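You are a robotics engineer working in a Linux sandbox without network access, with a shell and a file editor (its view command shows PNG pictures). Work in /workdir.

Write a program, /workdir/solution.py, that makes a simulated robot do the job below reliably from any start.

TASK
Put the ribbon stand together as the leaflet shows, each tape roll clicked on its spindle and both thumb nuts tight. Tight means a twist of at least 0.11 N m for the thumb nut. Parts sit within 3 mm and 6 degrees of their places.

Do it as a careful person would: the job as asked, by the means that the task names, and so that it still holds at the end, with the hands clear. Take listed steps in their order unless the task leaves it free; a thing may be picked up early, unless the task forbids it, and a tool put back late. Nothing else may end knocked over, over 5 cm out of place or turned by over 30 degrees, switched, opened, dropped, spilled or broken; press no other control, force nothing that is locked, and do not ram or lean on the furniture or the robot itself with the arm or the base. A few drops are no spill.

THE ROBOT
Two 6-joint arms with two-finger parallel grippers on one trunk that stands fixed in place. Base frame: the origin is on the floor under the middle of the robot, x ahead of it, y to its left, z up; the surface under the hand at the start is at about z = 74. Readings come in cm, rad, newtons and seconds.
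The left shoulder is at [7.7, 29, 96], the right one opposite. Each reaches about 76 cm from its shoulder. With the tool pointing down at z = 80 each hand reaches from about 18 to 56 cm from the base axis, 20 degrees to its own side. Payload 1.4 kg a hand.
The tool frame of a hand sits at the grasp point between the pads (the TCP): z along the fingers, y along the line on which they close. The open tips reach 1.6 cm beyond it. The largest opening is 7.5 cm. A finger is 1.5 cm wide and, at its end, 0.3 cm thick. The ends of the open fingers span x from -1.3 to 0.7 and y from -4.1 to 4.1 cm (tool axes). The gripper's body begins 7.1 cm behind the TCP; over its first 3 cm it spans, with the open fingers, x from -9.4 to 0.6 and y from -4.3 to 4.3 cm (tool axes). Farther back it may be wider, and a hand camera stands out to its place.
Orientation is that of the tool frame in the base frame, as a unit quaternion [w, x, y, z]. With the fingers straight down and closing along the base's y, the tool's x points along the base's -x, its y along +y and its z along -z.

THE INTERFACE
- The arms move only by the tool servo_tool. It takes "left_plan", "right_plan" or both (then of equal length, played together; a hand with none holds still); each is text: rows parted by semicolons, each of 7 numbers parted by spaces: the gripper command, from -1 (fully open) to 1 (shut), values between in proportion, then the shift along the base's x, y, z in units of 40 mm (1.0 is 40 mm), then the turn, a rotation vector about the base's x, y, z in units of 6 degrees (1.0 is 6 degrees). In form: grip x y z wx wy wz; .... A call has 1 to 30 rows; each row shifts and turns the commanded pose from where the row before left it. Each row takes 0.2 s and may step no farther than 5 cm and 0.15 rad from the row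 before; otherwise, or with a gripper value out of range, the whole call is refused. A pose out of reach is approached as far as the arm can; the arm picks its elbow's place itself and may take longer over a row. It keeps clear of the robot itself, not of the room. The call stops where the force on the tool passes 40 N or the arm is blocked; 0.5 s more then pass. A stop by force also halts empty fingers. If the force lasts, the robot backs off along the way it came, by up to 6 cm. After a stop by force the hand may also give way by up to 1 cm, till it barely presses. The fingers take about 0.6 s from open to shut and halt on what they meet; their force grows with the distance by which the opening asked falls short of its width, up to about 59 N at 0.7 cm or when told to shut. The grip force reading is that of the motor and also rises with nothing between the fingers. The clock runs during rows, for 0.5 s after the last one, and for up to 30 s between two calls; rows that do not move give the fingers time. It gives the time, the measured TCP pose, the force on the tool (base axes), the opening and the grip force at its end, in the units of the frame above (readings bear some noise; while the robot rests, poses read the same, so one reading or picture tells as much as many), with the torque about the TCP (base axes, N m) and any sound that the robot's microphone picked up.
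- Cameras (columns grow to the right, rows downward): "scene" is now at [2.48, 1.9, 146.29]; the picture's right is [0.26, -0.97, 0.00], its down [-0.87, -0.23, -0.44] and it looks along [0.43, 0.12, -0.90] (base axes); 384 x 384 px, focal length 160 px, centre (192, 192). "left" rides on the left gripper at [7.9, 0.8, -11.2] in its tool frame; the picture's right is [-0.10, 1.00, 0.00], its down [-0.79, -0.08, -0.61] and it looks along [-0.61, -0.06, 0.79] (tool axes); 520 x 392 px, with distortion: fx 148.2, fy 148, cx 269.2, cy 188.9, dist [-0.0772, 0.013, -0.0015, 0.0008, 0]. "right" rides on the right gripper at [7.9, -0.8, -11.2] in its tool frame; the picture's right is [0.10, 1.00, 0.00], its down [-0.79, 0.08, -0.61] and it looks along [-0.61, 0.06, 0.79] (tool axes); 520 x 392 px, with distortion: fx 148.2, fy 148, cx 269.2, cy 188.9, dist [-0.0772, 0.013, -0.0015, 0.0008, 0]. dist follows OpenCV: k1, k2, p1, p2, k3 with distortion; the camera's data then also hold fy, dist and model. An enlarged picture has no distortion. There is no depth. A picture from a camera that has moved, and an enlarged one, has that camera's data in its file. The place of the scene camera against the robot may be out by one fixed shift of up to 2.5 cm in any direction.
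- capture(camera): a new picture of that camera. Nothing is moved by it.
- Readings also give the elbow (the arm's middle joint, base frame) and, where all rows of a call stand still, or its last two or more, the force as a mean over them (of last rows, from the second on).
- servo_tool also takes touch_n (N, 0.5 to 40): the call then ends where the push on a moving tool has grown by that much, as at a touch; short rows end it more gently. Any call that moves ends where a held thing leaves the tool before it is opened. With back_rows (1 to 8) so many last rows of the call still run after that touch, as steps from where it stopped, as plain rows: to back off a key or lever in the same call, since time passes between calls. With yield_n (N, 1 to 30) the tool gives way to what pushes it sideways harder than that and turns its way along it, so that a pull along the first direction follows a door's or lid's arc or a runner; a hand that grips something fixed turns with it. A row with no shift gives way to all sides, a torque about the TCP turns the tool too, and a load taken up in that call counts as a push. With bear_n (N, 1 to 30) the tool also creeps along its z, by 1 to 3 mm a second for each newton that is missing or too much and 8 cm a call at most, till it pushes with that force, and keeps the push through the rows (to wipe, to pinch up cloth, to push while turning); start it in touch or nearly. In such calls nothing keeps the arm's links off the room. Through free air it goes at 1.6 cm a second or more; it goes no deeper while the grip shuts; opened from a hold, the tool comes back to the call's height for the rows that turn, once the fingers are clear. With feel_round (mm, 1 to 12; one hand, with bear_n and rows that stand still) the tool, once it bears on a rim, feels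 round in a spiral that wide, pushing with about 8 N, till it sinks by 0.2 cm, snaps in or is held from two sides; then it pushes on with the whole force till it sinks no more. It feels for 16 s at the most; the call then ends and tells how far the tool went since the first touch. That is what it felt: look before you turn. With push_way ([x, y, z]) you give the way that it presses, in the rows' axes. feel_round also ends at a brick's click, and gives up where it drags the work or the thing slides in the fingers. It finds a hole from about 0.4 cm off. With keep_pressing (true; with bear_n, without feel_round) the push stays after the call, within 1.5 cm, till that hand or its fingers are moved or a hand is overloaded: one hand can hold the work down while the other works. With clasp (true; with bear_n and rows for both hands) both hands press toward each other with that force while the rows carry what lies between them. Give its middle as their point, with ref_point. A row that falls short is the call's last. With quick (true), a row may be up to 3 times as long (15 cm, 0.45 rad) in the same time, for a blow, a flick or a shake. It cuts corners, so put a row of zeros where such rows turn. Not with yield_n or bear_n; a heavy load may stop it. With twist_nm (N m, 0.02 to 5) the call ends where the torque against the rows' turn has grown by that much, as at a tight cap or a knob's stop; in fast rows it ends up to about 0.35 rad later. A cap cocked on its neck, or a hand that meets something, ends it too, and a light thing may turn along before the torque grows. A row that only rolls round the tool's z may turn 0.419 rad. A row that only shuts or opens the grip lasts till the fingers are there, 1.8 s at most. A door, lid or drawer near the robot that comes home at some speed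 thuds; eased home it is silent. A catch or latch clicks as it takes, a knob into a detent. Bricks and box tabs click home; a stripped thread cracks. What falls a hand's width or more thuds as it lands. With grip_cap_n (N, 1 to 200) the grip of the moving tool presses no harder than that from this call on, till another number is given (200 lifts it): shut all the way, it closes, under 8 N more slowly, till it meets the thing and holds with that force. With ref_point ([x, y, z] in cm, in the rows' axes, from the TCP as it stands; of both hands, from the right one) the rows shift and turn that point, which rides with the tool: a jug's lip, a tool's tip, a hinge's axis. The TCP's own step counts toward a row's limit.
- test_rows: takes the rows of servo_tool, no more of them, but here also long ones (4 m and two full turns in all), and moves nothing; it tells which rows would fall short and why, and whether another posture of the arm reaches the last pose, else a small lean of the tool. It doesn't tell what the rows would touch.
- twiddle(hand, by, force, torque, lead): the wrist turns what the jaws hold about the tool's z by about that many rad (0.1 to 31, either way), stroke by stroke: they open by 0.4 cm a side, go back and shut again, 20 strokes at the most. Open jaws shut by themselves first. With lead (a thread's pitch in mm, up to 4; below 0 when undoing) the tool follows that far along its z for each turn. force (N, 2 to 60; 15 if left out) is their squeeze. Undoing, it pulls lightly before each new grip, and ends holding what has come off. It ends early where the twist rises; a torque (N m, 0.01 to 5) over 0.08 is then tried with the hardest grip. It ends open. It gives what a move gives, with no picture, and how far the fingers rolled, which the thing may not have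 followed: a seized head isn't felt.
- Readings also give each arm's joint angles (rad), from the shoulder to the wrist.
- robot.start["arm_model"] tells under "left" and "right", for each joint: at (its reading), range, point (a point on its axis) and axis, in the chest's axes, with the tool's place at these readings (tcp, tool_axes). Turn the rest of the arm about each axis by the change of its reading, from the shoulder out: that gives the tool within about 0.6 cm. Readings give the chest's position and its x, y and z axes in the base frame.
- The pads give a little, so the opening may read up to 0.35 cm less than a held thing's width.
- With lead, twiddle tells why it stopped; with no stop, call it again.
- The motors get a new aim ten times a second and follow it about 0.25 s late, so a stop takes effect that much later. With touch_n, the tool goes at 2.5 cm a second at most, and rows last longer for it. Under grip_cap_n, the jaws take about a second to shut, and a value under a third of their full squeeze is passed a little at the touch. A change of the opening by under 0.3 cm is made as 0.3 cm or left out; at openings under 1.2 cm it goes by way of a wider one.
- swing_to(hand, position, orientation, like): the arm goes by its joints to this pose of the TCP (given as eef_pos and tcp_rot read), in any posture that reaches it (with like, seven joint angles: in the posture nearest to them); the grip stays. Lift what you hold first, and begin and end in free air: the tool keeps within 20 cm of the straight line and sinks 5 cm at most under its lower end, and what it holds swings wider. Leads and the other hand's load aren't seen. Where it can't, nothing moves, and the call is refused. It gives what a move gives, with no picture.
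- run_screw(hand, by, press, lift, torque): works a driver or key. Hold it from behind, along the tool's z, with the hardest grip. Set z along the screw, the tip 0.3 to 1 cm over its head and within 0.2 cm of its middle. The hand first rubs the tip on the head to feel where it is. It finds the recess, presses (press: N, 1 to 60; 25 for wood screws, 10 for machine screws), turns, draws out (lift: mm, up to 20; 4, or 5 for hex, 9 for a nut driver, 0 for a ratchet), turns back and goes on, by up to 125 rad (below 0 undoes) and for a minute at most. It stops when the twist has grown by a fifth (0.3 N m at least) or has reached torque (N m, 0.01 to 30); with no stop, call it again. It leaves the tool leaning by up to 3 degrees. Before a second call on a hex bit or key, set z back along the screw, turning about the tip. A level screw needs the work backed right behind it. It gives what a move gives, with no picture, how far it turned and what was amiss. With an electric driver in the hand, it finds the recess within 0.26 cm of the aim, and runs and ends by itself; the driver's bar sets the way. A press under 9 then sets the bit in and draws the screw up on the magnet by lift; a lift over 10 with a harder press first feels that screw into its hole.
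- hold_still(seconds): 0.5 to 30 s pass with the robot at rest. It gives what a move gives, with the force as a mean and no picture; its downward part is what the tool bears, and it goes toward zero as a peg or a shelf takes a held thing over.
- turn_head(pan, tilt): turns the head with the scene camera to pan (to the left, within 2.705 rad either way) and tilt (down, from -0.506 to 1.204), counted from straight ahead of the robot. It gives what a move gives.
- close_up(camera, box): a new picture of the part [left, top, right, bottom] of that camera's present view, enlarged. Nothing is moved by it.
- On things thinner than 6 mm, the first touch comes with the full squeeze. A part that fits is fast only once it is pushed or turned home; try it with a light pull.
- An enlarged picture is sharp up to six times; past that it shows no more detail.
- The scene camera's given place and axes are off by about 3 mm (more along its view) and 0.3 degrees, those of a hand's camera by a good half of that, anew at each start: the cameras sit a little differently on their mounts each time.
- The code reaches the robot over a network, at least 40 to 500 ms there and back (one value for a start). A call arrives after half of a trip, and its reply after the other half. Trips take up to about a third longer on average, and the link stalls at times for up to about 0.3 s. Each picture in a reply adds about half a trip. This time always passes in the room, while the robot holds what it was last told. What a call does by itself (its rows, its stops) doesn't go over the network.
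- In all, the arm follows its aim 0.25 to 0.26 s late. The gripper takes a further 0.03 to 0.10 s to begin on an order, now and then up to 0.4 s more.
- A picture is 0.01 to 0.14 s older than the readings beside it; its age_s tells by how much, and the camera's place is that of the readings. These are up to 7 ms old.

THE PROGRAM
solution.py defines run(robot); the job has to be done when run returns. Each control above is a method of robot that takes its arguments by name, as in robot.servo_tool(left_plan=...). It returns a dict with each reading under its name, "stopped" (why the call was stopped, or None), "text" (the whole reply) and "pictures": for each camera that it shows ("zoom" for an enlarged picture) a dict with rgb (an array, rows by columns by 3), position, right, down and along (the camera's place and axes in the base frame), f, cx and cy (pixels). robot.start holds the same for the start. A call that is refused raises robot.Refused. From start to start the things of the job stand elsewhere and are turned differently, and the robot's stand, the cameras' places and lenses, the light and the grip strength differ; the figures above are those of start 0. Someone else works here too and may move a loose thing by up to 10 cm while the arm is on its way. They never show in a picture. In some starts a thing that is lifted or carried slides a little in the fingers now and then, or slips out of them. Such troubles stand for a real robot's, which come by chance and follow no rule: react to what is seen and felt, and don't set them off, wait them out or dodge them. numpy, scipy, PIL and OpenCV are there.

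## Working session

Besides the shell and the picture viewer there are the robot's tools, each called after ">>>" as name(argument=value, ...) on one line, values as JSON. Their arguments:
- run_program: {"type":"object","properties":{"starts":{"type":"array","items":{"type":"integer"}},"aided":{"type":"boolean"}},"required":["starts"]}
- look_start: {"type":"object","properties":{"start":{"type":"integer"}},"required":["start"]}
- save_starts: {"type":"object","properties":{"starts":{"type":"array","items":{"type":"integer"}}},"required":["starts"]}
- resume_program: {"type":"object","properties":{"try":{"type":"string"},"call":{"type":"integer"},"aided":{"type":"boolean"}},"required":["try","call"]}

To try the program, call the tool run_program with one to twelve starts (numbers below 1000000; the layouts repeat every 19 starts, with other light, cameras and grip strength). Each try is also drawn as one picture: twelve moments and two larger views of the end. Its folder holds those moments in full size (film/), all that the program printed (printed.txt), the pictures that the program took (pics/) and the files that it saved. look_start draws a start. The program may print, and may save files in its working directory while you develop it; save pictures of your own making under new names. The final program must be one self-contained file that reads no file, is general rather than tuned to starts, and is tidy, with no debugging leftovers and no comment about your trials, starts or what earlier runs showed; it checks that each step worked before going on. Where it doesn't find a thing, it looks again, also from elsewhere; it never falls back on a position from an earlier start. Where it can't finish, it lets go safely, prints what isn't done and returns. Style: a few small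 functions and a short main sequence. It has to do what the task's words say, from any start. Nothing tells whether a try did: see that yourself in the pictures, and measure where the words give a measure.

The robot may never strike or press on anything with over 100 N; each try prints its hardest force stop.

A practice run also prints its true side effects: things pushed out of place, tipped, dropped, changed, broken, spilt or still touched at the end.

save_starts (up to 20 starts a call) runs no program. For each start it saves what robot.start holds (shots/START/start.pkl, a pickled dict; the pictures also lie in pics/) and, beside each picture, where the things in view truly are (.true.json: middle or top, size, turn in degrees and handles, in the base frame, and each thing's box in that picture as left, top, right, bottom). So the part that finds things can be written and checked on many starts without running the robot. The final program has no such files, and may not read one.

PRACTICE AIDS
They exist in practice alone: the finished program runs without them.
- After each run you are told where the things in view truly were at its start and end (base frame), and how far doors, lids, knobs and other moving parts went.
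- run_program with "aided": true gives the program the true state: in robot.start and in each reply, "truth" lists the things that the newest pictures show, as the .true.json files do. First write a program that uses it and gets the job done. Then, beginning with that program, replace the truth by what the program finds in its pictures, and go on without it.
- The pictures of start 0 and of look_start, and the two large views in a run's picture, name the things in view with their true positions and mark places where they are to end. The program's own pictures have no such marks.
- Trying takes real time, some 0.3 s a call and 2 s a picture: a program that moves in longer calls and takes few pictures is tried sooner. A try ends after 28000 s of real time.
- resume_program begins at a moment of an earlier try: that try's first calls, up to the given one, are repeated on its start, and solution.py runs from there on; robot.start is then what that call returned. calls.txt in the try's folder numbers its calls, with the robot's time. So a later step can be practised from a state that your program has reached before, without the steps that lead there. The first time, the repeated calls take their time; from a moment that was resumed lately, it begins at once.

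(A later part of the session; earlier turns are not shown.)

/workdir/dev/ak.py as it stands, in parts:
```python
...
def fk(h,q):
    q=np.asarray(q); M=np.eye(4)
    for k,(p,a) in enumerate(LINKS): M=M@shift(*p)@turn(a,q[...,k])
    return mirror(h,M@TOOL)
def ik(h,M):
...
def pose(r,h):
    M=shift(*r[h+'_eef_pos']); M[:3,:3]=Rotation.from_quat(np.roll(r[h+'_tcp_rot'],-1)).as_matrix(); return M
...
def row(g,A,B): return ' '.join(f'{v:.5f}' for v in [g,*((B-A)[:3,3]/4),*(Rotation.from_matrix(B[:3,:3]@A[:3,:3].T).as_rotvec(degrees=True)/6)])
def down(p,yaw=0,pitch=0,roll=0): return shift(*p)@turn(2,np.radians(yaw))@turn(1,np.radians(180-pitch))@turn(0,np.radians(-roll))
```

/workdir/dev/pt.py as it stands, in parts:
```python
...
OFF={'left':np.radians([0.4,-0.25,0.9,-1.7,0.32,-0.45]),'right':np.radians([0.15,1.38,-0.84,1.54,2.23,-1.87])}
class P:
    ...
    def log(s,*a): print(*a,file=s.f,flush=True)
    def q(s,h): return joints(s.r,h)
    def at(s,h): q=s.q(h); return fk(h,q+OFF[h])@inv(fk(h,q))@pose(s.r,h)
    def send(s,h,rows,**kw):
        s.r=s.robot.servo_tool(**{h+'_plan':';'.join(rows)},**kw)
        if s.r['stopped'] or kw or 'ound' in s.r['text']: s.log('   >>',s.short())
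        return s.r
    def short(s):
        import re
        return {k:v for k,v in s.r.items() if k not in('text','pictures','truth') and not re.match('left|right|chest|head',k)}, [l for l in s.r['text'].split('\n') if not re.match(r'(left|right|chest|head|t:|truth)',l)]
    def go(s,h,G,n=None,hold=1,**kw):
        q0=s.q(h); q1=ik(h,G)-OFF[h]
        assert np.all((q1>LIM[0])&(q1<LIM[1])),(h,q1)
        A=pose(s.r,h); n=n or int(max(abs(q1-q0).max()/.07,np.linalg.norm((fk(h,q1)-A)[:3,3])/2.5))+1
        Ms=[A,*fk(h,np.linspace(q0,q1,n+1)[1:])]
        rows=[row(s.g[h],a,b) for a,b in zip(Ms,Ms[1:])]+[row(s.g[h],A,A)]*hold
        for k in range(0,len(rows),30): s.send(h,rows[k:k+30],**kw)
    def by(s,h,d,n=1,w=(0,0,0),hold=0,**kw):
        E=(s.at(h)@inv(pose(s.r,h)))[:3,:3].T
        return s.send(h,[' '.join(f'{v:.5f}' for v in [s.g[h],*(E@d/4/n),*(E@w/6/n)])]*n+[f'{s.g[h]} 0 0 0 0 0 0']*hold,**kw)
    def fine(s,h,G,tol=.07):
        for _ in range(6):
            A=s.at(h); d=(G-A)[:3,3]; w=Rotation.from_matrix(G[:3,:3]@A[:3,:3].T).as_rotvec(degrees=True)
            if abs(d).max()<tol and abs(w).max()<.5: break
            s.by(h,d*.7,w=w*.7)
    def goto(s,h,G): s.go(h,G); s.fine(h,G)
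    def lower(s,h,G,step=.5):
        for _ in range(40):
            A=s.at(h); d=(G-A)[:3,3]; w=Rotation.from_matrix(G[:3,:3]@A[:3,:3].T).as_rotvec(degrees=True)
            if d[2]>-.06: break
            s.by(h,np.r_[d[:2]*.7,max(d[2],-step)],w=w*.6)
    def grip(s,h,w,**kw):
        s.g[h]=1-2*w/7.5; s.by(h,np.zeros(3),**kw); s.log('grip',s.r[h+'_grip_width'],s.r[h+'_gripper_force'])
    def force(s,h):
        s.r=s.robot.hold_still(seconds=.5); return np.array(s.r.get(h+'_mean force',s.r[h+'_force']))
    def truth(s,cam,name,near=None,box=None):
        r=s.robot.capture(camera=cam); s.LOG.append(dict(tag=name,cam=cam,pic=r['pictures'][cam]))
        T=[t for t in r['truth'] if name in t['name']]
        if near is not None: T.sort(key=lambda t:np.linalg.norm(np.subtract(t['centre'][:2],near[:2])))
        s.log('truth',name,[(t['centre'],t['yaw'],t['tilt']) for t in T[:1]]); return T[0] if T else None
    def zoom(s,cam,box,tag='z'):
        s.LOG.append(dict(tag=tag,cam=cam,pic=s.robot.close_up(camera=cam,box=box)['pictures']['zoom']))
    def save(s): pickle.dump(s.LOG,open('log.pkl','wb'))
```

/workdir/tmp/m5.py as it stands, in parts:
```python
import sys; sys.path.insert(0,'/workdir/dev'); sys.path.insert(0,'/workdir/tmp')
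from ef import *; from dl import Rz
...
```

```bash
cd /workdir; cat >> dev/pt.py <<'E'
    def pick(s,h,xyz,yaw,w,pitch=0,up=87):
        x,y,z=xyz; s.go(h,down([x,y,85],yaw,pitch)); s.grip(h,w); s.go(h,down([x,y,z+2.5],yaw,pitch)); s.lower(h,down([x,y,z],yaw,pitch),.8); s.grip(h,0); s.go(h,down([x,y,up],yaw,pitch))
    def put(s,h,name,xy,ztop,zend,yaw,w,pitch=0,rel=True):
        s.goto(h,down([*xy,ztop+2.5],yaw,pitch)); t=s.truth(h,name,xy); d=np.array(t['centre'])-s.at(h)[:3,3]
        s.lower(h,down(np.r_[xy,ztop+.6]-d,yaw,pitch),.5); t=s.truth(h,name,xy); d=np.array(t['centre'])-s.at(h)[:3,3]
        s.lower(h,down(np.r_[xy,ztop-.5]-d,yaw,pitch),.3); s.lower(h,down(np.r_[xy,zend+.1]-d,yaw,pitch),1); s.truth(h,name,xy)
        if rel: s.grip(h,w); s.go(h,down([*xy,86],yaw,pitch)); s.truth(h,name,xy)
E
sed -i 's/for _ in range(40):/for _ in range(16):/' dev/pt.py
cat > solution.py <<'E'
import sys; sys.path.insert(0,'/workdir/dev')
from pt import *
def run(robot):
    p=P(robot)
    try: test(p)
    finally: p.save()
def test(p):
    p.go('left',down([22,50,100]))
    h='right'
    p.go(h,down([41,-.8,87],0,10)); p.grip(h,4); p.go(h,down([41,-.8,82],0,10)); p.lower(h,down([41,-.8,79.5],0,10)); p.grip(h,0); p.log('F',p.force(h))
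    G=down([41,-.8,80.3],0,10)
    for k in range(4):
        p.fine(h,G,.2); p.log(p.at(h)[:3,3],'F',p.force(h)); p.truth(h,'base')
    for G in (down([38,2,80.3],20,10),down([34.5,8,80.3],0,10)):
        p.go(h,G,n=15); p.truth(h,'base'); p.fine(h,G,.2); p.truth(h,'base')
    p.by(h,np.array([0,0,-3.5]),n=7); p.log('F',p.force(h)); p.grip(h,4); p.by(h,np.array([0,0,9]),n=4); b=p.truth(h,'base')
    c,s=np.cos(np.radians(b['yaw'])),np.sin(np.radians(b['yaw'])); xy=np.array(b['centre'][:2])+[1.8*c-.5*s,1.8*s+.5*c]; p.log(xy)
    p.go(h,down([22,-50,100])); h='left'
    p.pick(h,(44.6,23.5,76.2),0,7.5); p.put(h,'pink',xy,83.7,77.1,-30,7)
    p.go(h,down([25,40,95])); h='right'
    p.pick(h,(27.9,-18.4,78),40,6); p.put(h,'ring',xy,83,78.6,40,5.5)
    p.go(h,down([22,-50,100])); h='left'
    p.pick(h,(34.7,31.4,76.2),0,7.5); p.put(h,'purple',xy,83.7,80.1,-30,7)
    p.pick(h,(36.5,19.2,76.0),0,5); p.put(h,'nut',xy,83.5,83.0,30,7,rel=False); p.zoom(h,[209,138,329,228],'nuton')
E
```

```text
(no output)
```

>>> run_program(starts=[6], aided=true)

```text
start 6: the program crashed; ended at 124 s after 107 calls; force stops 0; side effects: rs spacer is still touched; picture: runs/015_start6/film.png
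truly, at the start (base frame, cm): ribbon stand base middle [40.5, 1.0, 78.3], turned -90.0 degrees; stand cheek middle [47.3, -17.5, 77.7], turned -91.0 degrees; stand cheek middle [47.3, -21.7, 77.7], turned -91.0 degrees; stand cheek middle [47.2, -25.9, 77.7], turned -91.0 degrees; tear bar middle [38.7, -22.6, 76.5], turned -91.0 degrees; tape spindle middle [33.9, -18.5, 77.0], turned -91.0 degrees; tape spindle middle [33.8, -26.0, 77.0], turned -91.0 degrees; pink ribbon spool middle [44.6, 23.5, 75.1], turned 146.0 degrees; gold ribbon spool middle [55.8, 7.8, 75.1], turned 173.0 degrees; purple ribbon spool middle [34.7, 31.4, 75.1], turned 113.0 degrees; teal ribbon spool middle [60.9, 29.7, 75.1], turned -2.0 degrees; spacer ring middle [27.9, -18.4, 77.0], turned -91.0 degrees; spacer ring middle [27.8, -25.9, 77.0], turned -91.0 degrees; red tape roll middle [22.4, 26.8, 74.9], turned -89.0 degrees; green tape roll middle [23.8, 2.8, 74.9], turned -83.0 degrees; thumb nut middle [36.5, 19.2, 74.9], turned 82.0 degrees
truly, at the end (base frame, cm): ribbon stand base middle [34.0, 9.8, 78.3], turned -90.0 degrees; stand cheek middle [47.3, -17.5, 77.7], turned -91.0 degrees; stand cheek middle [47.3, -21.7, 77.7], turned -91.0 degrees; stand cheek middle [47.2, -25.9, 77.7], turned -91.0 degrees; tear bar middle [38.7, -22.6, 76.5], turned -91.0 degrees; tape spindle middle [33.9, -18.5, 77.0], turned -91.0 degrees; tape spindle middle [33.8, -26.0, 77.0], turned -91.0 degrees; pink ribbon spool middle [34.4, 8.1, 77.3], turned 116.0 degrees; gold ribbon spool middle [55.8, 7.8, 75.1], turned 173.0 degrees; purple ribbon spool middle [34.7, 31.4, 75.1], turned 113.0 degrees; teal ribbon spool middle [60.9, 29.7, 75.1], turned -2.0 degrees; spacer ring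 middle [27.5, -18.6, 85.6], turned -91.0 degrees; spacer ring middle [27.8, -25.9, 77.0], turned -91.0 degrees; red tape roll middle [22.4, 26.8, 74.9], turned -89.0 degrees; green tape roll middle [23.8, 2.8, 74.9], turned -83.0 degrees; thumb nut middle [35.9, 24.9, 74.9], turned 96.0 degrees
Traceback (most recent call last):
  File "solution.py", line 5, in run
    try: test(p)
         ~~~~^^^
  File "solution.py", line 21, in test
    p.pick(h,(27.9,-18.4,78),40,6); p.put(h,'ring',xy,83,78.6,40,5.5)
                                    ~~~~~^^^^^^^^^^^^^^^^^^^^^^^^^^^^
  File "/workdir/dev/pt.py", line 55, in put
    s.goto(h,down([*xy,ztop+2.5],yaw,pitch)); t=s.truth(h,name,xy); d=np.array(t['centre'])-s.at(h)[:3,3]
    ~~~~~~^^^^^^^^^^^^^^^^^^^^^^^^^^^^^^^^^^
  File "/workdir/dev/pt.py", line 34, in goto
    def goto(s,h,G): s.go(h,G); s.fine(h,G)
                     ~~~~^^^^^
  File "/workdir/dev/pt.py", line 21, in go
    assert np.all((q1>LIM[0])&(q1<LIM[1])),(h,q1)
           ~~~~~~^^^^^^^^^^^^^^^^^^^^^^^^^
AssertionError: ('right', array([0.91, 1.25, 0.32, 1.54, 1.53, 0.24]))
```

```bash
cd /workdir; cat runs/015_start6/out.txt | cut -c1-250; tail -2 runs/015_start6/calls.txt
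```

```text
grip 3.99 0.1
grip 0.99 50.9
F [-0.86 -1.87  0.24]
[40.83 -1.02 79.53] F [  2.46   0.31 -11.64]
truth base [([40.4, 1.0, 78.3], -90.0, 0)]
[40.76 -1.04 79.93] F [  3.46   2.7  -16.52]
truth base [([40.1, 0.8, 78.6], -90.0, 1)]
[40.96 -0.83 80.39] F [  1.64   1.23 -16.91]
truth base [([40.4, 1.1, 79.0], -90.0, 1)]
[41.04 -0.81 80.33] F [  1.21   1.26 -16.68]
truth base [([40.4, 1.1, 79.0], -90.0, 1)]
truth base [([37.4, 3.3, 79.3], -71.0, 1)]
truth base [([36.8, 3.4, 78.8], -70.0, 1)]
truth base [([33.8, 9.4, 79.1], -90.0, 4)]
truth base [([33.9, 9.8, 78.5], -91.0, 1)]
F [ 2.68  3.21 -3.61]
grip 3.95 0.4
truth base [([34.0, 9.8, 78.3], -90.0, 0)]
[34.5  8. ]
grip 7.49 0.0
grip 5.59 50.7
truth pink [([34.4, 8.0, 85.2], 116.0, 1)]
truth pink [([34.3, 8.1, 84.2], 116.0, 1)]
truth pink [([34.5, 8.0, 77.3], 116.0, 0)]
grip 6.95 0.0
truth pink [([34.4, 8.1, 77.3], 116.0, 0)]
grip 5.97 0.0
grip 3.76 51.3
106 122.2 s servo_tool
107 124.3 s servo_tool
```

```bash
cd /workdir; sed -i 's/assert np.all((q1>LIM\[0\])&(q1<LIM\[1\])),(h,q1)/assert np.all((q1>LIM[0])\&(q1<LIM[1]+.03)),(h,q1)/' dev/pt.py
cat > solution.py <<'E'
import sys; sys.path.insert(0,'/workdir/dev')
from pt import *
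def run(robot):
    p=P(robot)
    try: test(p)
    finally: p.save()
def test(p):
    xy=np.array([34.5,8]); h='right'; p.g[h]=1; p.g['left']=-1
    p.put(h,'ring',xy,83,78.8,40,5.5)
    p.go(h,down([22,-50,100])); h='left'
    p.pick(h,(34.7,31.4,76.2),0,7.5); p.put(h,'purple',xy,83.7,80.3,-30,7)
    p.pick(h,(35.9,24.9,76.0),0,5); p.put(h,'nut',xy,83.5,83.0,30,7,rel=False); p.zoom(h,[209,138,329,228],'nuton')
E
```

```text
(no output)
```

>>> resume_program(try="runs/015_start6", call=107, aided=true)

```text
start 6: the program crashed; ended at 149 s after 23 calls; force stops 0; side effects: none; picture: runs/016_start6/film.png
truly, at the start (base frame, cm): ribbon stand base middle [40.5, 1.0, 78.3], turned -90.0 degrees; stand cheek middle [47.3, -17.5, 77.7], turned -91.0 degrees; stand cheek middle [47.3, -21.7, 77.7], turned -91.0 degrees; stand cheek middle [47.2, -25.9, 77.7], turned -91.0 degrees; tear bar middle [38.7, -22.6, 76.5], turned -91.0 degrees; tape spindle middle [33.9, -18.5, 77.0], turned -91.0 degrees; tape spindle middle [33.8, -26.0, 77.0], turned -91.0 degrees; pink ribbon spool middle [44.6, 23.5, 75.1], turned 146.0 degrees; gold ribbon spool middle [55.8, 7.8, 75.1], turned 173.0 degrees; purple ribbon spool middle [34.7, 31.4, 75.1], turned 113.0 degrees; teal ribbon spool middle [60.9, 29.7, 75.1], turned -2.0 degrees; spacer ring middle [27.9, -18.4, 77.0], turned -91.0 degrees; spacer ring middle [27.8, -25.9, 77.0], turned -91.0 degrees; red tape roll middle [22.4, 26.8, 74.9], turned -89.0 degrees; green tape roll middle [23.8, 2.8, 74.9], turned -83.0 degrees; thumb nut middle [36.5, 19.2, 74.9], turned 82.0 degrees
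truly, at the end (base frame, cm): ribbon stand base middle [34.0, 9.9, 78.3], turned -90.0 degrees; stand cheek middle [47.3, -17.5, 77.7], turned -91.0 degrees; stand cheek middle [47.3, -21.7, 77.7], turned -91.0 degrees; stand cheek middle [47.2, -25.9, 77.7], turned -91.0 degrees; tear bar middle [38.7, -22.6, 76.5], turned -91.0 degrees; tape spindle middle [33.9, -18.5, 77.0], turned -91.0 degrees; tape spindle middle [33.8, -26.0, 77.0], turned -91.0 degrees; pink ribbon spool middle [34.4, 8.1, 77.3], turned 116.0 degrees; gold ribbon spool middle [55.8, 7.8, 75.1], turned 173.0 degrees; purple ribbon spool middle [34.7, 31.4, 75.1], turned 113.0 degrees; teal ribbon spool middle [60.9, 29.7, 75.1], turned -2.0 degrees; spacer ring middle [34.5, 8.0, 78.8], turned -91.0 degrees; spacer ring middle [27.8, -25.9, 77.0], turned -91.0 degrees; red tape roll middle [22.4, 26.8, 74.9], turned -89.0 degrees; green tape roll middle [23.8, 2.8, 74.9], turned -83.0 degrees; thumb nut middle [35.9, 24.9, 74.9], turned 96.0 degrees
Traceback (most recent call last):
  File "solution.py", line 5, in run
    try: test(p)
         ~~~~^^^
  File "solution.py", line 9, in test
    p.put(h,'ring',xy,83,78.8,40,5.5)
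    ~~~~~^^^^^^^^^^^^^^^^^^^^^^^^^^^^
  File "/workdir/dev/pt.py", line 58, in put
    if rel: s.grip(h,w); s.go(h,down([*xy,86],yaw,pitch)); s.truth(h,name,xy)
                         ~~~~^^^^^^^^^^^^^^^^^^^^^^^^^^^^
  File "/workdir/dev/pt.py", line 21, in go
    assert np.all((q1>LIM[0])&(q1<LIM[1]+.03)),(h,q1)
           ~~~~~~^^^^^^^^^^^^^^^^^^^^^^^^^^^^^
AssertionError: ('right', array([0.91,  nan,  nan,  nan, 1.53, 0.24]))
```

```bash
cd /workdir; ls runs | tail -1; cat runs/016*/out.txt | cut -c1-250; tail -2 runs/016*/calls.txt
```

```text
016_start6
truth ring [([35.0, 8.4, 84.6], -91.0, 2)]
truth ring [([34.7, 8.3, 83.6], -91.0, 1)]
truth ring [([34.5, 8.0, 78.9], -91.0, 1)]
grip 5.47 0.0
129 148.0 s capture
130 149.1 s servo_tool
```

```bash
cd /workdir; cat > solution.py <<'E'
import sys; sys.path.insert(0,'/workdir/dev')
from pt import *
def run(robot):
    p=P(robot)
    try: test(p)
    finally: p.save()
def test(p):
    xy=np.array([34.5,8]); h='right'; p.g[h]=-.47; p.g['left']=-1
    p.go(h,down([34.5,8,87],40,15))
    p.go(h,down([22,-50,100])); h='left'
    p.pick(h,(34.7,31.4,76.2),0,7.5); p.put(h,'purple',xy,83.7,80.3,-30,7)
    p.pick(h,(35.9,24.9,76.0),0,5); p.put(h,'nut',xy,83.5,83.0,30,7,rel=False); p.zoom(h,[209,138,329,228],'nuton')
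E
```

```text
(no output)
```

>>> resume_program(try="runs/016_start6", call=130, aided=true)

```text
start 6: the program ran to its end; ended at 216 s after 59 calls; force stops 1, the hardest at 45 N; side effects: none; picture: runs/017_start6/film.png
truly, at the start (base frame, cm): ribbon stand base middle [40.5, 1.0, 78.3], turned -90.0 degrees; stand cheek middle [47.3, -17.5, 77.7], turned -91.0 degrees; stand cheek middle [47.3, -21.7, 77.7], turned -91.0 degrees; stand cheek middle [47.2, -25.9, 77.7], turned -91.0 degrees; tear bar middle [38.7, -22.6, 76.5], turned -91.0 degrees; tape spindle middle [33.9, -18.5, 77.0], turned -91.0 degrees; tape spindle middle [33.8, -26.0, 77.0], turned -91.0 degrees; pink ribbon spool middle [44.6, 23.5, 75.1], turned 146.0 degrees; gold ribbon spool middle [55.8, 7.8, 75.1], turned 173.0 degrees; purple ribbon spool middle [34.7, 31.4, 75.1], turned 113.0 degrees; teal ribbon spool middle [60.9, 29.7, 75.1], turned -2.0 degrees; spacer ring middle [27.9, -18.4, 77.0], turned -91.0 degrees; spacer ring middle [27.8, -25.9, 77.0], turned -91.0 degrees; red tape roll middle [22.4, 26.8, 74.9], turned -89.0 degrees; green tape roll middle [23.8, 2.8, 74.9], turned -83.0 degrees; thumb nut middle [36.5, 19.2, 74.9], turned 82.0 degrees
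truly, at the end (base frame, cm): ribbon stand base middle [34.0, 9.8, 78.3], turned -90.0 degrees; stand cheek middle [47.3, -17.5, 77.7], turned -91.0 degrees; stand cheek middle [47.3, -21.7, 77.7], turned -91.0 degrees; stand cheek middle [47.2, -25.9, 77.7], turned -91.0 degrees; tear bar middle [38.7, -22.6, 76.5], turned -91.0 degrees; tape spindle middle [33.9, -18.5, 77.0], turned -91.0 degrees; tape spindle middle [33.8, -26.0, 77.0], turned -91.0 degrees; pink ribbon spool middle [34.4, 8.0, 77.3], turned 116.0 degrees; gold ribbon spool middle [55.8, 7.8, 75.1], turned 173.0 degrees; purple ribbon spool middle [34.4, 8.0, 80.3], turned 83.0 degrees; teal ribbon spool middle [60.9, 29.7, 75.1], turned -2.0 degrees; spacer ring middle [27.8, -25.9, 77.0], turned -91.0 degrees; red tape roll middle [22.4, 26.8, 74.9], turned -89.0 degrees; green tape roll middle [23.8, 2.8, 74.9], turned -83.0 degrees; thumb nut middle [35.9, 24.9, 74.9], turned 96.0 degrees; thumb nut middle [55.7, 21.6, 74.9], turned -170.0 degrees
```

```bash
cd /workdir; cat runs/017*/out.txt | cut -c1-250; tail -12 runs/017*/calls.txt
```

```text
grip 7.45 0.0
grip 5.55 50.8
truth purple [([34.6, 8.0, 85.2], 83.0, 1)]
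truth purple [([34.4, 8.0, 84.2], 84.0, 1)]
truth purple [([34.4, 8.0, 80.4], 83.0, 1)]
grip 7.03 0.0
truth purple [([34.4, 8.0, 80.3], 83.0, 0)]
grip 5.05 0.0
   >> ({'stopped': 'stopped in row 1 (left hand): the force on the tool passed its limit at 45 N (the readings are from after the stop); the commanded pose is now the measured one', 't': 200.6, 'stops so far': '1, the hardest at 45 N', 'stopped in ro
grip 0.0 39.3
truth nut [([35.9, 24.9, 74.9], 96.0, 0)]
truth nut [([35.9, 24.9, 74.9], 96.0, 0)]
truth nut [([35.9, 24.9, 74.9], 96.0, 0)]
178 204.0 s servo_tool
179 204.9 s servo_tool
180 205.7 s servo_tool
181 207.2 s servo_tool
182 209.2 s servo_tool
183 212.9 s servo_tool
184 213.7 s servo_tool
185 214.6 s servo_tool
186 214.7 s capture
187 214.9 s capture
188 215.2 s capture
189 215.4 s close_up
```

```bash
cd /workdir; grep capture runs/017*/calls.txt | tail -5; cat > solution.py <<'E'
import sys; sys.path.insert(0,'/workdir/dev')
from pt import *
def run(robot):
    p=P(robot)
    try: test(p)
    finally: p.save()
def test(p):
    xy=np.array([34.5,8]); h='left'; p.g[h]=-1
    p.pick(h,(35.9,24.9,76.0),-90,5); p.put(h,'nut',xy,83.5,83.3,30,7,rel=False); p.zoom(h,[209,138,329,228],'nuton')
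E
```

```text
158 184.1 s capture
161 186.6 s capture
186 214.7 s capture
187 214.9 s capture
188 215.2 s capture
```

```bash
cd /workdir; cat > solution.py <<'E'
import sys; sys.path.insert(0,'/workdir/dev')
from pt import *
def run(robot):
    p=P(robot)
    try: test(p)
    finally: p.save()
def test(p):
    xy=np.array([34.5,8]); h='left'; p.g[h]=-1
    p.pick(h,(35.9,24.9,76.0),-90,5); p.put(h,'nut',xy,83.5,83.4,0,7,rel=False); p.zoom(h,[209,138,329,228],'nuton')
    p.by(h,np.array([0,0,-.5]),n=2); p.truth(h,'nut',xy); p.log(p.at(h)[:3,3],p.force(h))
    # own strokes
    for k in range(6):
        G=p.at(h); c=G[:3,3].copy()
        for j in range(3):
            p.go(h,down(p.at(h)[:3,3]*[0,0,1]+[*c[:2],0],-30*(j+1)),n=5); p.log(p.at(h)[:3,3],p.r['left_force'],p.r['left_ft_torque']); p.truth(h,'nut',xy)
        p.grip(h,4.2); p.goto(h,down([*c[:2],p.truth(h,'nut',xy)['centre'][2]+1],0)); p.grip(h,0); p.by(h,np.array([0,0,-.5]),n=2)
E
```

```text
(no output)
```

>>> resume_program(try="runs/017_start6", call=161, aided=true)

```text
start 6: the program ran to its end; ended at 342 s after 130 calls; force stops 0; side effects: rs nut is still touched; picture: runs/018_start6/film.png
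truly, at the start (base frame, cm): ribbon stand base middle [40.5, 1.0, 78.3], turned -90.0 degrees; stand cheek middle [47.3, -17.5, 77.7], turned -91.0 degrees; stand cheek middle [47.3, -21.7, 77.7], turned -91.0 degrees; stand cheek middle [47.2, -25.9, 77.7], turned -91.0 degrees; tear bar middle [38.7, -22.6, 76.5], turned -91.0 degrees; tape spindle middle [33.9, -18.5, 77.0], turned -91.0 degrees; tape spindle middle [33.8, -26.0, 77.0], turned -91.0 degrees; pink ribbon spool middle [44.6, 23.5, 75.1], turned 146.0 degrees; gold ribbon spool middle [55.8, 7.8, 75.1], turned 173.0 degrees; purple ribbon spool middle [34.7, 31.4, 75.1], turned 113.0 degrees; teal ribbon spool middle [60.9, 29.7, 75.1], turned -2.0 degrees; spacer ring middle [27.9, -18.4, 77.0], turned -91.0 degrees; spacer ring middle [27.8, -25.9, 77.0], turned -91.0 degrees; red tape roll middle [22.4, 26.8, 74.9], turned -89.0 degrees; green tape roll middle [23.8, 2.8, 74.9], turned -83.0 degrees; thumb nut middle [36.5, 19.2, 74.9], turned 82.0 degrees
truly, at the end (base frame, cm): ribbon stand base middle [34.0, 9.8, 78.3], turned -90.0 degrees; stand cheek middle [47.3, -17.5, 77.7], turned -91.0 degrees; stand cheek middle [47.3, -21.7, 77.7], turned -91.0 degrees; stand cheek middle [47.2, -25.9, 77.7], turned -91.0 degrees; tear bar middle [38.7, -22.6, 76.5], turned -91.0 degrees; tape spindle middle [33.9, -18.5, 77.0], turned -91.0 degrees; tape spindle middle [33.8, -26.0, 77.0], turned -91.0 degrees; pink ribbon spool middle [34.4, 8.1, 77.3], turned 116.0 degrees; gold ribbon spool middle [55.8, 7.8, 75.1], turned 173.0 degrees; purple ribbon spool middle [34.5, 8.0, 80.3], turned 83.0 degrees; teal ribbon spool middle [60.9, 29.7, 75.1], turned -2.0 degrees; spacer ring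 middle [27.8, -25.9, 77.0], turned -91.0 degrees; red tape roll middle [22.4, 26.8, 74.9], turned -89.0 degrees; green tape roll middle [23.8, 2.8, 74.9], turned -83.0 degrees; thumb nut middle [34.5, 8.0, 82.9], turned 26.0 degrees; thumb nut middle [55.7, 21.6, 74.9], turned -170.0 degrees
```

```bash
cd /workdir; cat runs/018*/out.txt | cut -c1-250 | paste - - ; grep -n close_up runs/018*/calls.txt
```

```text
grip 5.02 0.0	grip 2.85 50.6
truth nut [([34.6, 8.1, 84.9], -170.0, 0)]	truth nut [([34.5, 8.0, 84.0], -170.0, 0)]
truth nut [([34.5, 8.0, 83.1], -169.0, 0)]	truth nut [([34.5, 8.0, 83.1], -169.0, 0)]
[34.33  7.94 84.18] [ 0.72 -0.12  3.98]	[34.33  8.05 84.2 ] [-0.1, -0.1, 3.3] [-0.09, 0.06, 0.02]
truth nut [([34.5, 8.0, 83.1], 163.0, 0)]	[34.46  8.17 84.2 ] [2.4, 0.8, 4.1] [-0.22, 0.17, 0.02]
truth nut [([34.5, 8.0, 83.0], 133.0, 0)]	[34.58  8.15 84.22] [4.0, 1.2, 3.8] [-0.11, 0.33, 0.04]
truth nut [([34.5, 8.0, 83.0], 104.0, 0)]	grip 4.26 0.0
truth nut [([34.5, 8.0, 83.0], 104.0, 0)]	grip 2.89 51.0
[34.28  8.11 83.99] [-2.5, 2.5, 1.2] [-0.01, -0.22, 0.08]	truth nut [([34.5, 8.0, 83.0], 85.0, 0)]
[34.45  8.24 84.04] [0.5, -0.6, 2.7] [-0.11, -0.1, 0.04]	truth nut [([34.5, 8.0, 83.0], 54.0, 0)]
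[34.59  8.25 84.03] [-1.3, 1.3, 1.8] [-0.14, -0.13, 0.08]	truth nut [([34.5, 8.0, 83.0], 23.0, 0)]
grip 4.18 0.1	truth nut [([34.5, 8.0, 83.0], 23.0, 0)]
grip 2.89 50.9	[34.41  8.09 83.96] [-0.6, -0.4, 2.2] [0.15, -0.15, 0.05]
truth nut [([34.5, 8.0, 83.0], -4.0, 0)]	[34.54  8.16 83.95] [0.3, 0.3, 1.4] [-0.08, -0.05, 0.04]
truth nut [([34.5, 8.0, 83.0], -35.0, 0)]	[34.65  8.18 83.97] [2.2, -1.4, 3.8] [-0.01, 0.13, 0.07]
truth nut [([34.5, 8.0, 83.0], -65.0, 0)]	grip 4.18 0.0
truth nut [([34.5, 8.0, 83.0], -65.0, 0)]	grip 2.89 51.3
[34.41  8.1  83.97] [-1.8, 0.0, 3.6] [0.12, -0.23, 0.06]	truth nut [([34.5, 8.0, 83.0], -95.0, 0)]
[34.52  8.14 83.99] [1.8, 0.3, 3.8] [-0.14, 0.03, 0.0]	truth nut [([34.5, 8.0, 83.0], -126.0, 0)]
[34.64  8.2  83.98] [2.5, -1.1, 4.8] [-0.04, 0.39, 0.06]	truth nut [([34.5, 8.0, 83.0], -156.0, 0)]
grip 4.18 0.0	truth nut [([34.5, 8.0, 83.0], -156.0, 0)]
grip 2.89 50.9	[34.47  8.1  83.97] [-0.4, -0.5, 1.8] [-0.03, -0.06, 0.02]
truth nut [([34.5, 8.0, 83.0], 176.0, 0)]	[34.54  8.12 84.  ] [-1.1, 1.0, 2.0] [-0.09, -0.22, 0.03]
truth nut [([34.5, 8.0, 82.9], 145.0, 0)]	[34.65  8.13 84.  ] [3.0, 0.4, 3.6] [-0.13, 0.22, 0.03]
truth nut [([34.5, 8.0, 82.9], 115.0, 0)]	grip 4.18 0.2
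truth nut [([34.5, 8.0, 82.9], 116.0, 0)]	grip 2.89 51.0
[34.5   8.05 83.93] [-2.5, 0.2, 0.7] [0.13, -0.21, 0.03]	truth nut [([34.5, 8.0, 82.9], 87.0, 0)]
[34.58  8.06 83.94] [1.5, -0.4, 3.7] [-0.11, -0.1, 0.05]	truth nut [([34.5, 8.0, 82.9], 56.0, 0)]
[34.64  8.09 83.93] [-0.4, 1.1, 1.2] [-0.07, 0.34, 0.07]	truth nut [([34.5, 8.0, 82.9], 26.0, 0)]
grip 4.18 0.1	truth nut [([34.5, 8.0, 82.9], 26.0, 0)]
grip 2.89 50.9	
197:197 227.2 s close_up
```

```bash
cd /workdir; tail -1 runs/018*/calls.txt; cat > solution.py <<'E'
import sys,time; sys.path.insert(0,'/workdir/dev')
from pt import *
def run(robot):
    p=P(robot)
    try: test(p)
    finally: p.save()
def test(p):
    xy=np.array([34.5,8]); h='left'; p.g[h]=1
    for k,kw in enumerate((dict(by=6.3,force=20),dict(by=6.3,force=20,lead=1.0),dict(by=20,force=20,torque=.2,lead=1.0),dict(by=20,force=20,torque=.2),dict(by=20,force=20,torque=.2))):
        p.grip(h,4.2); p.goto(h,down([*xy,p.truth(h,'nut',xy)['centre'][2]+1],0)); t0=time.time()
        p.r=p.robot.twiddle(hand=h,**kw); p.log(kw,p.short()[1],p.r['t'],time.time()-t0,p.at(h)[:3,3],p.q(h),p.r['left_ft_torque'],p.r['left_grip_width']); p.truth(h,'nut',xy); p.truth(h,'base')
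E
```

```text
291 341.7 s servo_tool
```

>>> resume_program(try="runs/018_start6", call=291, aided=true)

```text
start 6: the program ran to its end; ended at 673 s after 51 calls; force stops 0; side effects: rs nut is still touched; picture: runs/019_start6/film.png
truly, at the start (base frame, cm): ribbon stand base middle [40.5, 1.0, 78.3], turned -90.0 degrees; stand cheek middle [47.3, -17.5, 77.7], turned -91.0 degrees; stand cheek middle [47.3, -21.7, 77.7], turned -91.0 degrees; stand cheek middle [47.2, -25.9, 77.7], turned -91.0 degrees; tear bar middle [38.7, -22.6, 76.5], turned -91.0 degrees; tape spindle middle [33.9, -18.5, 77.0], turned -91.0 degrees; tape spindle middle [33.8, -26.0, 77.0], turned -91.0 degrees; pink ribbon spool middle [44.6, 23.5, 75.1], turned 146.0 degrees; gold ribbon spool middle [55.8, 7.8, 75.1], turned 173.0 degrees; purple ribbon spool middle [34.7, 31.4, 75.1], turned 113.0 degrees; teal ribbon spool middle [60.9, 29.7, 75.1], turned -2.0 degrees; spacer ring middle [27.9, -18.4, 77.0], turned -91.0 degrees; spacer ring middle [27.8, -25.9, 77.0], turned -91.0 degrees; red tape roll middle [22.4, 26.8, 74.9], turned -89.0 degrees; green tape roll middle [23.8, 2.8, 74.9], turned -83.0 degrees; thumb nut middle [36.5, 19.2, 74.9], turned 82.0 degrees
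truly, at the end (base frame, cm): ribbon stand base middle [34.0, 9.8, 78.3], turned -90.0 degrees; stand cheek middle [47.3, -17.5, 77.7], turned -91.0 degrees; stand cheek middle [47.3, -21.7, 77.7], turned -91.0 degrees; stand cheek middle [47.2, -25.9, 77.7], turned -91.0 degrees; tear bar middle [38.7, -22.6, 76.5], turned -91.0 degrees; tape spindle middle [33.9, -18.5, 77.0], turned -91.0 degrees; tape spindle middle [33.8, -26.0, 77.0], turned -91.0 degrees; pink ribbon spool middle [34.4, 8.1, 77.3], turned 116.0 degrees; gold ribbon spool middle [55.8, 7.8, 75.1], turned 173.0 degrees; purple ribbon spool middle [34.5, 8.0, 80.3], turned -106.0 degrees; teal ribbon spool middle [60.9, 29.7, 75.1], turned -2.0 degrees; spacer ring middle [27.8, -25.9, 77.0], turned -91.0 degrees; red tape roll middle [22.4, 26.8, 74.9], turned -89.0 degrees; green tape roll middle [23.8, 2.8, 74.9], turned -83.0 degrees; thumb nut middle [34.5, 8.0, 82.8], turned -177.0 degrees; thumb nut middle [55.7, 21.6, 74.9], turned -170.0 degrees
```

```bash
cd /workdir; cat runs/019*/out.txt | cut -c1-450
```

```text
grip 4.18 0.0
truth nut [([34.5, 8.0, 82.9], 26.0, 0)]
{'by': 6.3, 'force': 20} ['fingers rolled: 2.758', 'strokes: 5'] 420.7 72.29174852371216 [34.72  8.04 83.63] [ 0.76  0.43  1.89  0.84  1.56 -1.8 ] [0.02, 0.01, 0.01] 7.49
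truth nut [([34.5, 8.0, 82.9], -129.0, 0)]
truth base [([34.0, 9.8, 78.3], -90.0, 0)]
grip 4.22 0.2
truth nut [([34.5, 8.0, 82.9], -129.0, 0)]
{'by': 6.3, 'force': 20, 'lead': 1.0} ['fingers rolled: 2.478', 'strokes: 4'] 493.4 61.23807764053345 [34.45  7.94 83.  ] [ 0.77  0.41  1.94  0.82  1.58 -2.05] [0.01, 0.03, -0.01] 7.49
truth nut [([34.5, 8.0, 82.8], 94.0, 0)]
truth base [([34.0, 9.8, 78.3], -90.0, 0)]
grip 4.22 0.1
truth nut [([34.5, 8.0, 82.8], 94.0, 0)]
{'by': 20, 'force': 20, 'torque': 0.2, 'lead': 1.0} ['fingers rolled: 2.985', 'strokes: 5'] 573.8 73.00056648254395 [34.61  7.97 82.85] [ 0.76  0.42  1.94  0.81  1.57 -2.06] [0.02, 0.01, 0.0] 7.49
truth nut [([34.5, 8.0, 82.8], -60.0, 0)]
truth base [([34.0, 9.8, 78.3], -90.0, 0)]
grip 4.22 0.0
truth nut [([34.5, 8.0, 82.8], -60.0, 0)]
{'by': 20, 'force': 20, 'torque': 0.2} ['fingers rolled: 2.513', 'strokes: 5'] 655.1 62.488282680511475 [34.58  7.83 82.64] [ 0.76  0.42  1.94  0.8   1.57 -2.05] [0.0, -0.01, -0.04] 7.49
truth nut [([34.5, 8.0, 82.8], 175.0, 0)]
truth base [([34.0, 9.8, 78.3], -90.0, 0)]
grip 5.47 50.8
truth nut [([34.5, 8.0, 82.8], 175.0, 0)]
{'by': 20, 'force': 20, 'torque': 0.2} ['fingers rolled: 0.0', 'strokes: 0', 'stopped: the grip shut on nothing'] 672.3 1.5468125343322754 [34.03  8.   84.47] [0.58 0.57 1.63 0.97 1.55 0.6 ] [0.0, 0.01, -0.06] 3.88
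truth nut [([34.5, 8.0, 82.8], -177.0, 0)]
truth base [([34.0, 9.8, 78.3], -90.0, 0)]
```

```bash
cd /workdir
cat > solution.py <<'E'
import sys,time; sys.path.insert(0,'/workdir/dev')
from pt import *
def run(robot):
    p=P(robot)
    try: test(p)
    finally: p.save()
def test(p):
    xy=np.array([34.5,8]); h='left'; p.g[h]=1; z=82.9
    for k in range(14):
        t0=time.time()
        p.grip(h,4.4); p.go(h,down([*xy,z+1.1],55),n=29,hold=0); p.fine(h,down([*xy,z+1.1],55),.15); p.grip(h,0)
        Ms=[pose(p.r,h)]+[fk(h,ik(h,down([*xy,z+1.1],y))-OFF[h]) for y in np.linspace(55,-130,25)[1:]]
        p.r=p.robot.servo_tool(left_plan=';'.join(row(1,a,b) for a,b in zip(Ms,Ms[1:])),twist_nm=.12)
        t=p.truth(h,'nut',xy); z=t['centre'][2]
        p.log(k,p.r['t'],round(time.time()-t0),(p.r['stopped'] or '')[:90],p.q(h)[5],p.r['left_ft_torque'],p.r['left_force'],p.at(h)[:3,3])
    p.truth(h,'base')
E
```

```text
(no output)
```

>>> resume_program(try="runs/018_start6", call=291, aided=true)

```text
start 6: the program ran to its end; ended at 593 s after 99 calls; force stops 0; side effects: rs nut is still touched; picture: runs/020_start6/film.png
truly, at the start (base frame, cm): ribbon stand base middle [40.5, 1.0, 78.3], turned -90.0 degrees; stand cheek middle [47.3, -17.5, 77.7], turned -91.0 degrees; stand cheek middle [47.3, -21.7, 77.7], turned -91.0 degrees; stand cheek middle [47.2, -25.9, 77.7], turned -91.0 degrees; tear bar middle [38.7, -22.6, 76.5], turned -91.0 degrees; tape spindle middle [33.9, -18.5, 77.0], turned -91.0 degrees; tape spindle middle [33.8, -26.0, 77.0], turned -91.0 degrees; pink ribbon spool middle [44.6, 23.5, 75.1], turned 146.0 degrees; gold ribbon spool middle [55.8, 7.8, 75.1], turned 173.0 degrees; purple ribbon spool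 middle [34.7, 31.4, 75.1], turned 113.0 degrees; teal ribbon spool middle [60.9, 29.7, 75.1], turned -2.0 degrees; spacer ring middle [27.9, -18.4, 77.0], turned -91.0 degrees; spacer ring middle [27.8, -25.9, 77.0], turned -91.0 degrees; red tape roll middle [22.4, 26.8, 74.9], turned -89.0 degrees; green tape roll middle [23.8, 2.8, 74.9], turned -83.0 degrees; thumb nut middle [36.5, 19.2, 74.9], turned 82.0 degrees
truly, at the end (base frame, cm): ribbon stand base middle [34.0, 9.9, 78.3], turned -90.0 degrees; stand cheek middle [47.3, -17.5, 77.7], turned -91.0 degrees; stand cheek middle [47.3, -21.7, 77.7], turned -91.0 degrees; stand cheek middle [47.2, -25.9, 77.7], turned -91.0 degrees; tear bar middle [38.7, -22.6, 76.5], turned -91.0 degrees; tape spindle middle [33.9, -18.5, 77.0], turned -91.0 degrees; tape spindle middle [33.8, -26.0, 77.0], turned -91.0 degrees; pink ribbon spool middle [34.4, 8.1, 77.3], turned 116.0 degrees; gold ribbon spool middle [55.8, 7.8, 75.1], turned 173.0 degrees; purple ribbon spool middle [34.4, 8.0, 80.3], turned 83.0 degrees; teal ribbon spool middle [60.9, 29.7, 75.1], turned -2.0 degrees; spacer ring middle [27.8, -25.9, 77.0], turned -91.0 degrees; red tape roll middle [22.4, 26.8, 74.9], turned -89.0 degrees; green tape roll middle [23.8, 2.8, 74.9], turned -83.0 degrees; thumb nut middle [34.5, 8.1, 82.5], turned -96.0 degrees; thumb nut middle [55.7, 21.6, 74.9], turned -170.0 degrees
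```

```bash
cd /workdir; grep -v ^grip runs/020*/out.txt | paste - - | cut -c1-300; tail -1 runs/020*/calls.txt
```

```text
truth nut [([34.5, 8.0, 82.9], -159.0, 0)]	0 359.6 27  -1.471 [0.05, 0.25, 0.09] [3.0, -1.8, 1.7] [34.72  8.   84.  ]
truth nut [([34.5, 8.0, 82.8], 98.0, 0)]	1 378.7 34  -1.464 [-0.03, 0.08, 0.04] [2.3, -1.7, 2.4] [34.69  7.97 83.99]
truth nut [([34.5, 8.0, 82.8], -22.0, 0)]	2 395.4 33  -1.48 [0.22, 0.26, 0.05] [2.5, -2.5, 2.0] [34.73  8.04 83.96]
truth nut [([34.5, 8.0, 82.8], -113.0, 0)]	3 415.1 33  -1.471 [0.12, 0.03, 0.03] [1.5, -1.0, 2.2] [34.64  7.89 83.93]
truth nut [([34.5, 8.0, 82.7], 125.0, 0)]	4 433.2 36  -1.482 [0.1, 0.06, 0.07] [2.0, -2.2, 1.3] [34.66  7.93 83.9 ]
truth nut [([34.5, 8.1, 82.7], 7.0, 0)]	5 450.9 30  -1.473 [0.11, 0.2, 0.07] [3.8, -3.8, 0.4] [34.7   7.98 83.78]
truth nut [([34.5, 8.1, 82.7], -105.0, 0)]	6 469.4 34  -1.48 [0.1, 0.31, 0.08] [3.3, -3.7, 1.7] [34.72  8.01 83.88]
truth nut [([34.5, 8.1, 82.7], 178.0, 0)]	7 489.1 33  -1.471 [0.1, 0.16, 0.08] [2.4, -1.6, 1.5] [34.62  7.92 83.74]
truth nut [([34.5, 8.1, 82.6], 66.0, 0)]	8 505.9 32  -1.484 [0.12, 0.35, 0.06] [4.2, -1.8, 2.5] [34.8   8.12 83.93]
truth nut [([34.5, 8.1, 82.6], -51.0, 0)]	9 521.4 30  -1.478 [0.09, 0.14, 0.07] [4.4, -3.6, -0.2] [34.75  8.1  83.8 ]
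truth nut [([34.5, 8.1, 82.6], -117.0, 0)]	10 540.4 36  -1.468 [0.02, 0.14, 0.07] [1.9, -1.4, 1.4] [34.62  7.95 83.69]
truth nut [([34.5, 8.1, 82.5], 117.0, 0)]	11 555.9 26  -1.48 [0.21, 0.32, 0.05] [4.1, -3.6, 1.2] [34.78  8.07 83.8 ]
truth nut [([34.5, 8.1, 82.5], 15.0, 0)]	12 574.7 28  -1.471 [0.01, -0.05, 0.07] [1.8, -2.1, 2.3] [34.63  7.88 83.67]
truth nut [([34.5, 8.1, 82.5], -96.0, 0)]	13 592.1 29  -1.48 [0.18, 0.24, 0.06] [3.2, -2.6, 1.4] [34.75  8.05 83.66]
truth base [([34.0, 9.9, 78.3], -90.0, 0)]	
390 592.4 s capture
```

```bash
cd /workdir; cat > solution.py <<'E'
import sys,time; sys.path.insert(0,'/workdir/dev')
from pt import *
def run(robot):
    p=P(robot)
    try: test(p)
    finally: p.save()
def test(p):
    xy=np.array([34.5,8]); h='left'; p.g[h]=1; z=82.9
    def roll(g,a,n,**kw):
        w=pose(p.r,h)[:3,2]*np.degrees(a)/6/n
        return [f'{g} 0 0 0 {w[0]:.4f} {w[1]:.4f} {w[2]:.4f}']*n
    op=1-2*4.2/7.5; stops=0
    for k in range(22):
        t0=time.time(); a=p.q(h)[5]
        p.g[h]=op; p.send(h,roll(op,0,1)+roll(op,-(1.75-a),9)); p.fine(h,down([*xy,z+1.1],np.degrees(np.arctan2(-p.at(h)[1,0],-p.at(h)[0,0]))),.15)
        p.g[h]=1; p.send(h,roll(1,0,1))
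        tw=.1 if stops<2 else .1*stops
        p.r=p.robot.servo_tool(left_plan=';'.join(roll(1,3.4,9 if z>82.45 else 18)),twist_nm=tw)
        t=p.truth(h,'nut',xy); z=t['centre'][2]; stops+=bool(p.r['stopped'])
        p.log(k,p.r['t'],round(time.time()-t0),tw,(p.r['stopped'] or '')[:90],p.q(h)[5],p.r['left_ft_torque'],p.r['left_force'],p.at(h)[:3,3],[k for k in p.r if 'ound' in k])
        if stops: p.truth(h,'base')
        if stops>7: break
E
```

```text
(no output)
```

>>> resume_program(try="runs/018_start6", call=291, aided=true)

```text
start 6: the program ran to its end; ended at 467 s after 92 calls; force stops 0; side effects: none; picture: runs/021_start6/film.png
truly, at the start (base frame, cm): ribbon stand base middle [40.5, 1.0, 78.3], turned -90.0 degrees; stand cheek middle [47.3, -17.5, 77.7], turned -91.0 degrees; stand cheek middle [47.3, -21.7, 77.7], turned -91.0 degrees; stand cheek middle [47.2, -25.9, 77.7], turned -91.0 degrees; tear bar middle [38.7, -22.6, 76.5], turned -91.0 degrees; tape spindle middle [33.9, -18.5, 77.0], turned -91.0 degrees; tape spindle middle [33.8, -26.0, 77.0], turned -91.0 degrees; pink ribbon spool middle [44.6, 23.5, 75.1], turned 146.0 degrees; gold ribbon spool middle [55.8, 7.8, 75.1], turned 173.0 degrees; purple ribbon spool middle [34.7, 31.4, 75.1], turned 113.0 degrees; teal ribbon spool middle [60.9, 29.7, 75.1], turned -2.0 degrees; spacer ring middle [27.9, -18.4, 77.0], turned -91.0 degrees; spacer ring middle [27.8, -25.9, 77.0], turned -91.0 degrees; red tape roll middle [22.4, 26.8, 74.9], turned -89.0 degrees; green tape roll middle [23.8, 2.8, 74.9], turned -83.0 degrees; thumb nut middle [36.5, 19.2, 74.9], turned 82.0 degrees
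truly, at the end (base frame, cm): ribbon stand base middle [34.0, 9.9, 78.3], turned -90.0 degrees; stand cheek middle [47.3, -17.5, 77.7], turned -91.0 degrees; stand cheek middle [47.3, -21.7, 77.7], turned -91.0 degrees; stand cheek middle [47.2, -25.9, 77.7], turned -91.0 degrees; tear bar middle [38.7, -22.6, 76.5], turned -91.0 degrees; tape spindle middle [33.9, -18.5, 77.0], turned -91.0 degrees; tape spindle middle [33.8, -26.0, 77.0], turned -91.0 degrees; pink ribbon spool middle [34.4, 8.1, 77.3], turned 116.0 degrees; gold ribbon spool middle [55.8, 7.8, 75.1], turned 173.0 degrees; purple ribbon spool middle [34.4, 8.1, 80.3], turned 83.0 degrees; teal ribbon spool middle [60.9, 29.7, 75.1], turned -2.0 degrees; spacer ring middle [27.8, -25.9, 77.0], turned -91.0 degrees; red tape roll middle [22.4, 26.8, 74.9], turned -89.0 degrees; green tape roll middle [23.8, 2.8, 74.9], turned -83.0 degrees; thumb nut middle [34.4, 8.1, 82.5], turned -169.0 degrees; thumb nut middle [55.7, 21.6, 74.9], turned -170.0 degrees
```

```bash
cd /workdir; grep -v ^grip runs/021*/out.txt | cut -c1-230; tail -1 runs/021*/calls.txt
```

```text
truth nut [([34.5, 8.0, 82.9], -169.0, 0)]
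0 351.4 15 0.1  -1.449 [0.18, 0.18, 0.06] [2.7, -3.1, 0.4] [34.75  7.99 84.02] []
truth nut [([34.5, 8.0, 82.8], -4.0, 0)]
1 361.9 16 0.1  -1.662 [0.19, 0.32, 0.08] [5.0, -3.0, 0.3] [34.74  8.06 83.98] []
truth nut [([34.5, 8.0, 82.8], 163.0, 0)]
2 370.6 14 0.1  -1.655 [0.15, 0.3, 0.09] [1.6, 0.7, -0.9] [34.73  8.   83.98] []
truth nut [([34.5, 8.0, 82.7], -32.0, 0)]
3 379.4 13 0.1  -1.66 [0.31, 0.35, 0.03] [4.8, -4.0, 0.3] [34.77  8.05 83.93] []
truth nut [([34.5, 8.0, 82.6], 133.0, 0)]
4 387.2 13 0.1  -1.641 [0.18, 0.29, 0.04] [3.2, -2.3, 0.0] [34.65  7.91 83.79] []
truth nut [([34.5, 8.0, 82.6], -62.0, 0)]
5 397.9 18 0.1  -1.655 [0.05, 0.08, 0.1] [2.7, -2.7, 0.6] [34.71  7.98 83.83] []
truth nut [([34.5, 8.0, 82.5], 104.0, 0)]
6 407.4 16 0.1  -1.662 [0.09, 0.26, 0.05] [3.2, -1.8, 2.5] [34.77  8.05 83.83] []
truth nut [([34.5, 8.0, 82.5], -90.0, 0)]
7 414.7 16 0.1  -1.639 [-0.32, -0.34, 0.08] [-1.9, 2.3, 1.2] [34.86  8.13 83.76] []
truth nut [([34.5, 8.0, 82.5], -159.0, 0)]
8 422.6 13 0.1 stopped in row 4 (left hand): the torque grew by the amount asked; the commanded pose is n 0.372 [-0.24, -0.07, -0.2] [1.9, 0.3, 1.4] [34.64  8.06 83.67] []
truth base [([34.0, 9.9, 78.3], -90.0, 0)]
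truth nut [([34.5, 8.0, 82.5], -156.0, 0)]
9 428.9 9 0.1 stopped in row 2 (left hand): the torque grew by the amount asked; the commanded pose is n 1.62 [0.09, -0.01, -0.17] [2.1, -1.2, 2.3] [34.63  7.87 83.69] []
truth base [([34.0, 9.8, 78.3], -90.0, 0)]
truth nut [([34.5, 8.0, 82.5], -152.0, 0)]
10 434.5 9 0.2 stopped in row 3 (left hand): the torque grew by the amount asked; the commanded pose is n 1.445 [-0.26, -0.26, -0.17] [0.2, 0.3, 1.8] [34.76  8.08 83.6 ] []
truth base [([34.0, 9.8, 78.3], -90.0, 0)]
truth nut [([34.5, 8.0, 82.5], -158.0, 0)]
11 440.1 9 0.30000000000000004 stopped in row 3 (left hand): the torque grew by the amount asked; the commanded pose is n 1.398 [-0.29, -0.16, -0.17] [1.4, 0.6, 2.3] [34.77  8.07 83.51] []
truth base [([34.0, 9.8, 78.3], -90.0, 0)]
truth nut [([34.5, 8.0, 82.5], -156.0, 0)]
12 446.2 10 0.4 stopped in row 3 (left hand): the torque grew by the amount asked; the commanded pose is n 1.44 [-0.35, -0.3, -0.16] [1.9, 1.5, 2.5] [34.71  8.01 83.49] []
truth base [([34.0, 9.8, 78.3], -90.0, 0)]
truth nut [([34.5, 8.0, 82.5], -157.0, 0)]
13 452.6 10 0.5 stopped in row 3 (left hand): the torque grew by the amount asked; the commanded pose is n 1.408 [-0.3, -0.15, -0.15] [2.3, 0.7, 1.4] [34.79  8.11 83.56] []
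truth base [([34.0, 9.8, 78.3], -90.0, 0)]
truth nut [([34.5, 8.0, 82.5], -152.0, 0)]
14 458.7 10 0.6000000000000001 stopped in row 3 (left hand): the torque grew by the amount asked; the commanded pose is n 1.388 [-0.31, -0.23, -0.2] [1.8, 1.7, 3.0] [34.9   8.2  83.53] []
truth base [([34.0, 9.8, 78.3], -90.0, 0)]
truth nut [([34.4, 8.1, 82.5], -169.0, 0)]
15 466.8 13 0.7000000000000001 stopped in row 7 (left hand): the held thing left the tool; the commanded pose is now the  -0.408 [0.03, -0.07, 0.0] [1.3, -1.1, -1.2] [36.22  6.88 83.65] []
truth base [([34.0, 9.9, 78.3], -90.0, 0)]
383 467.2 s capture
```

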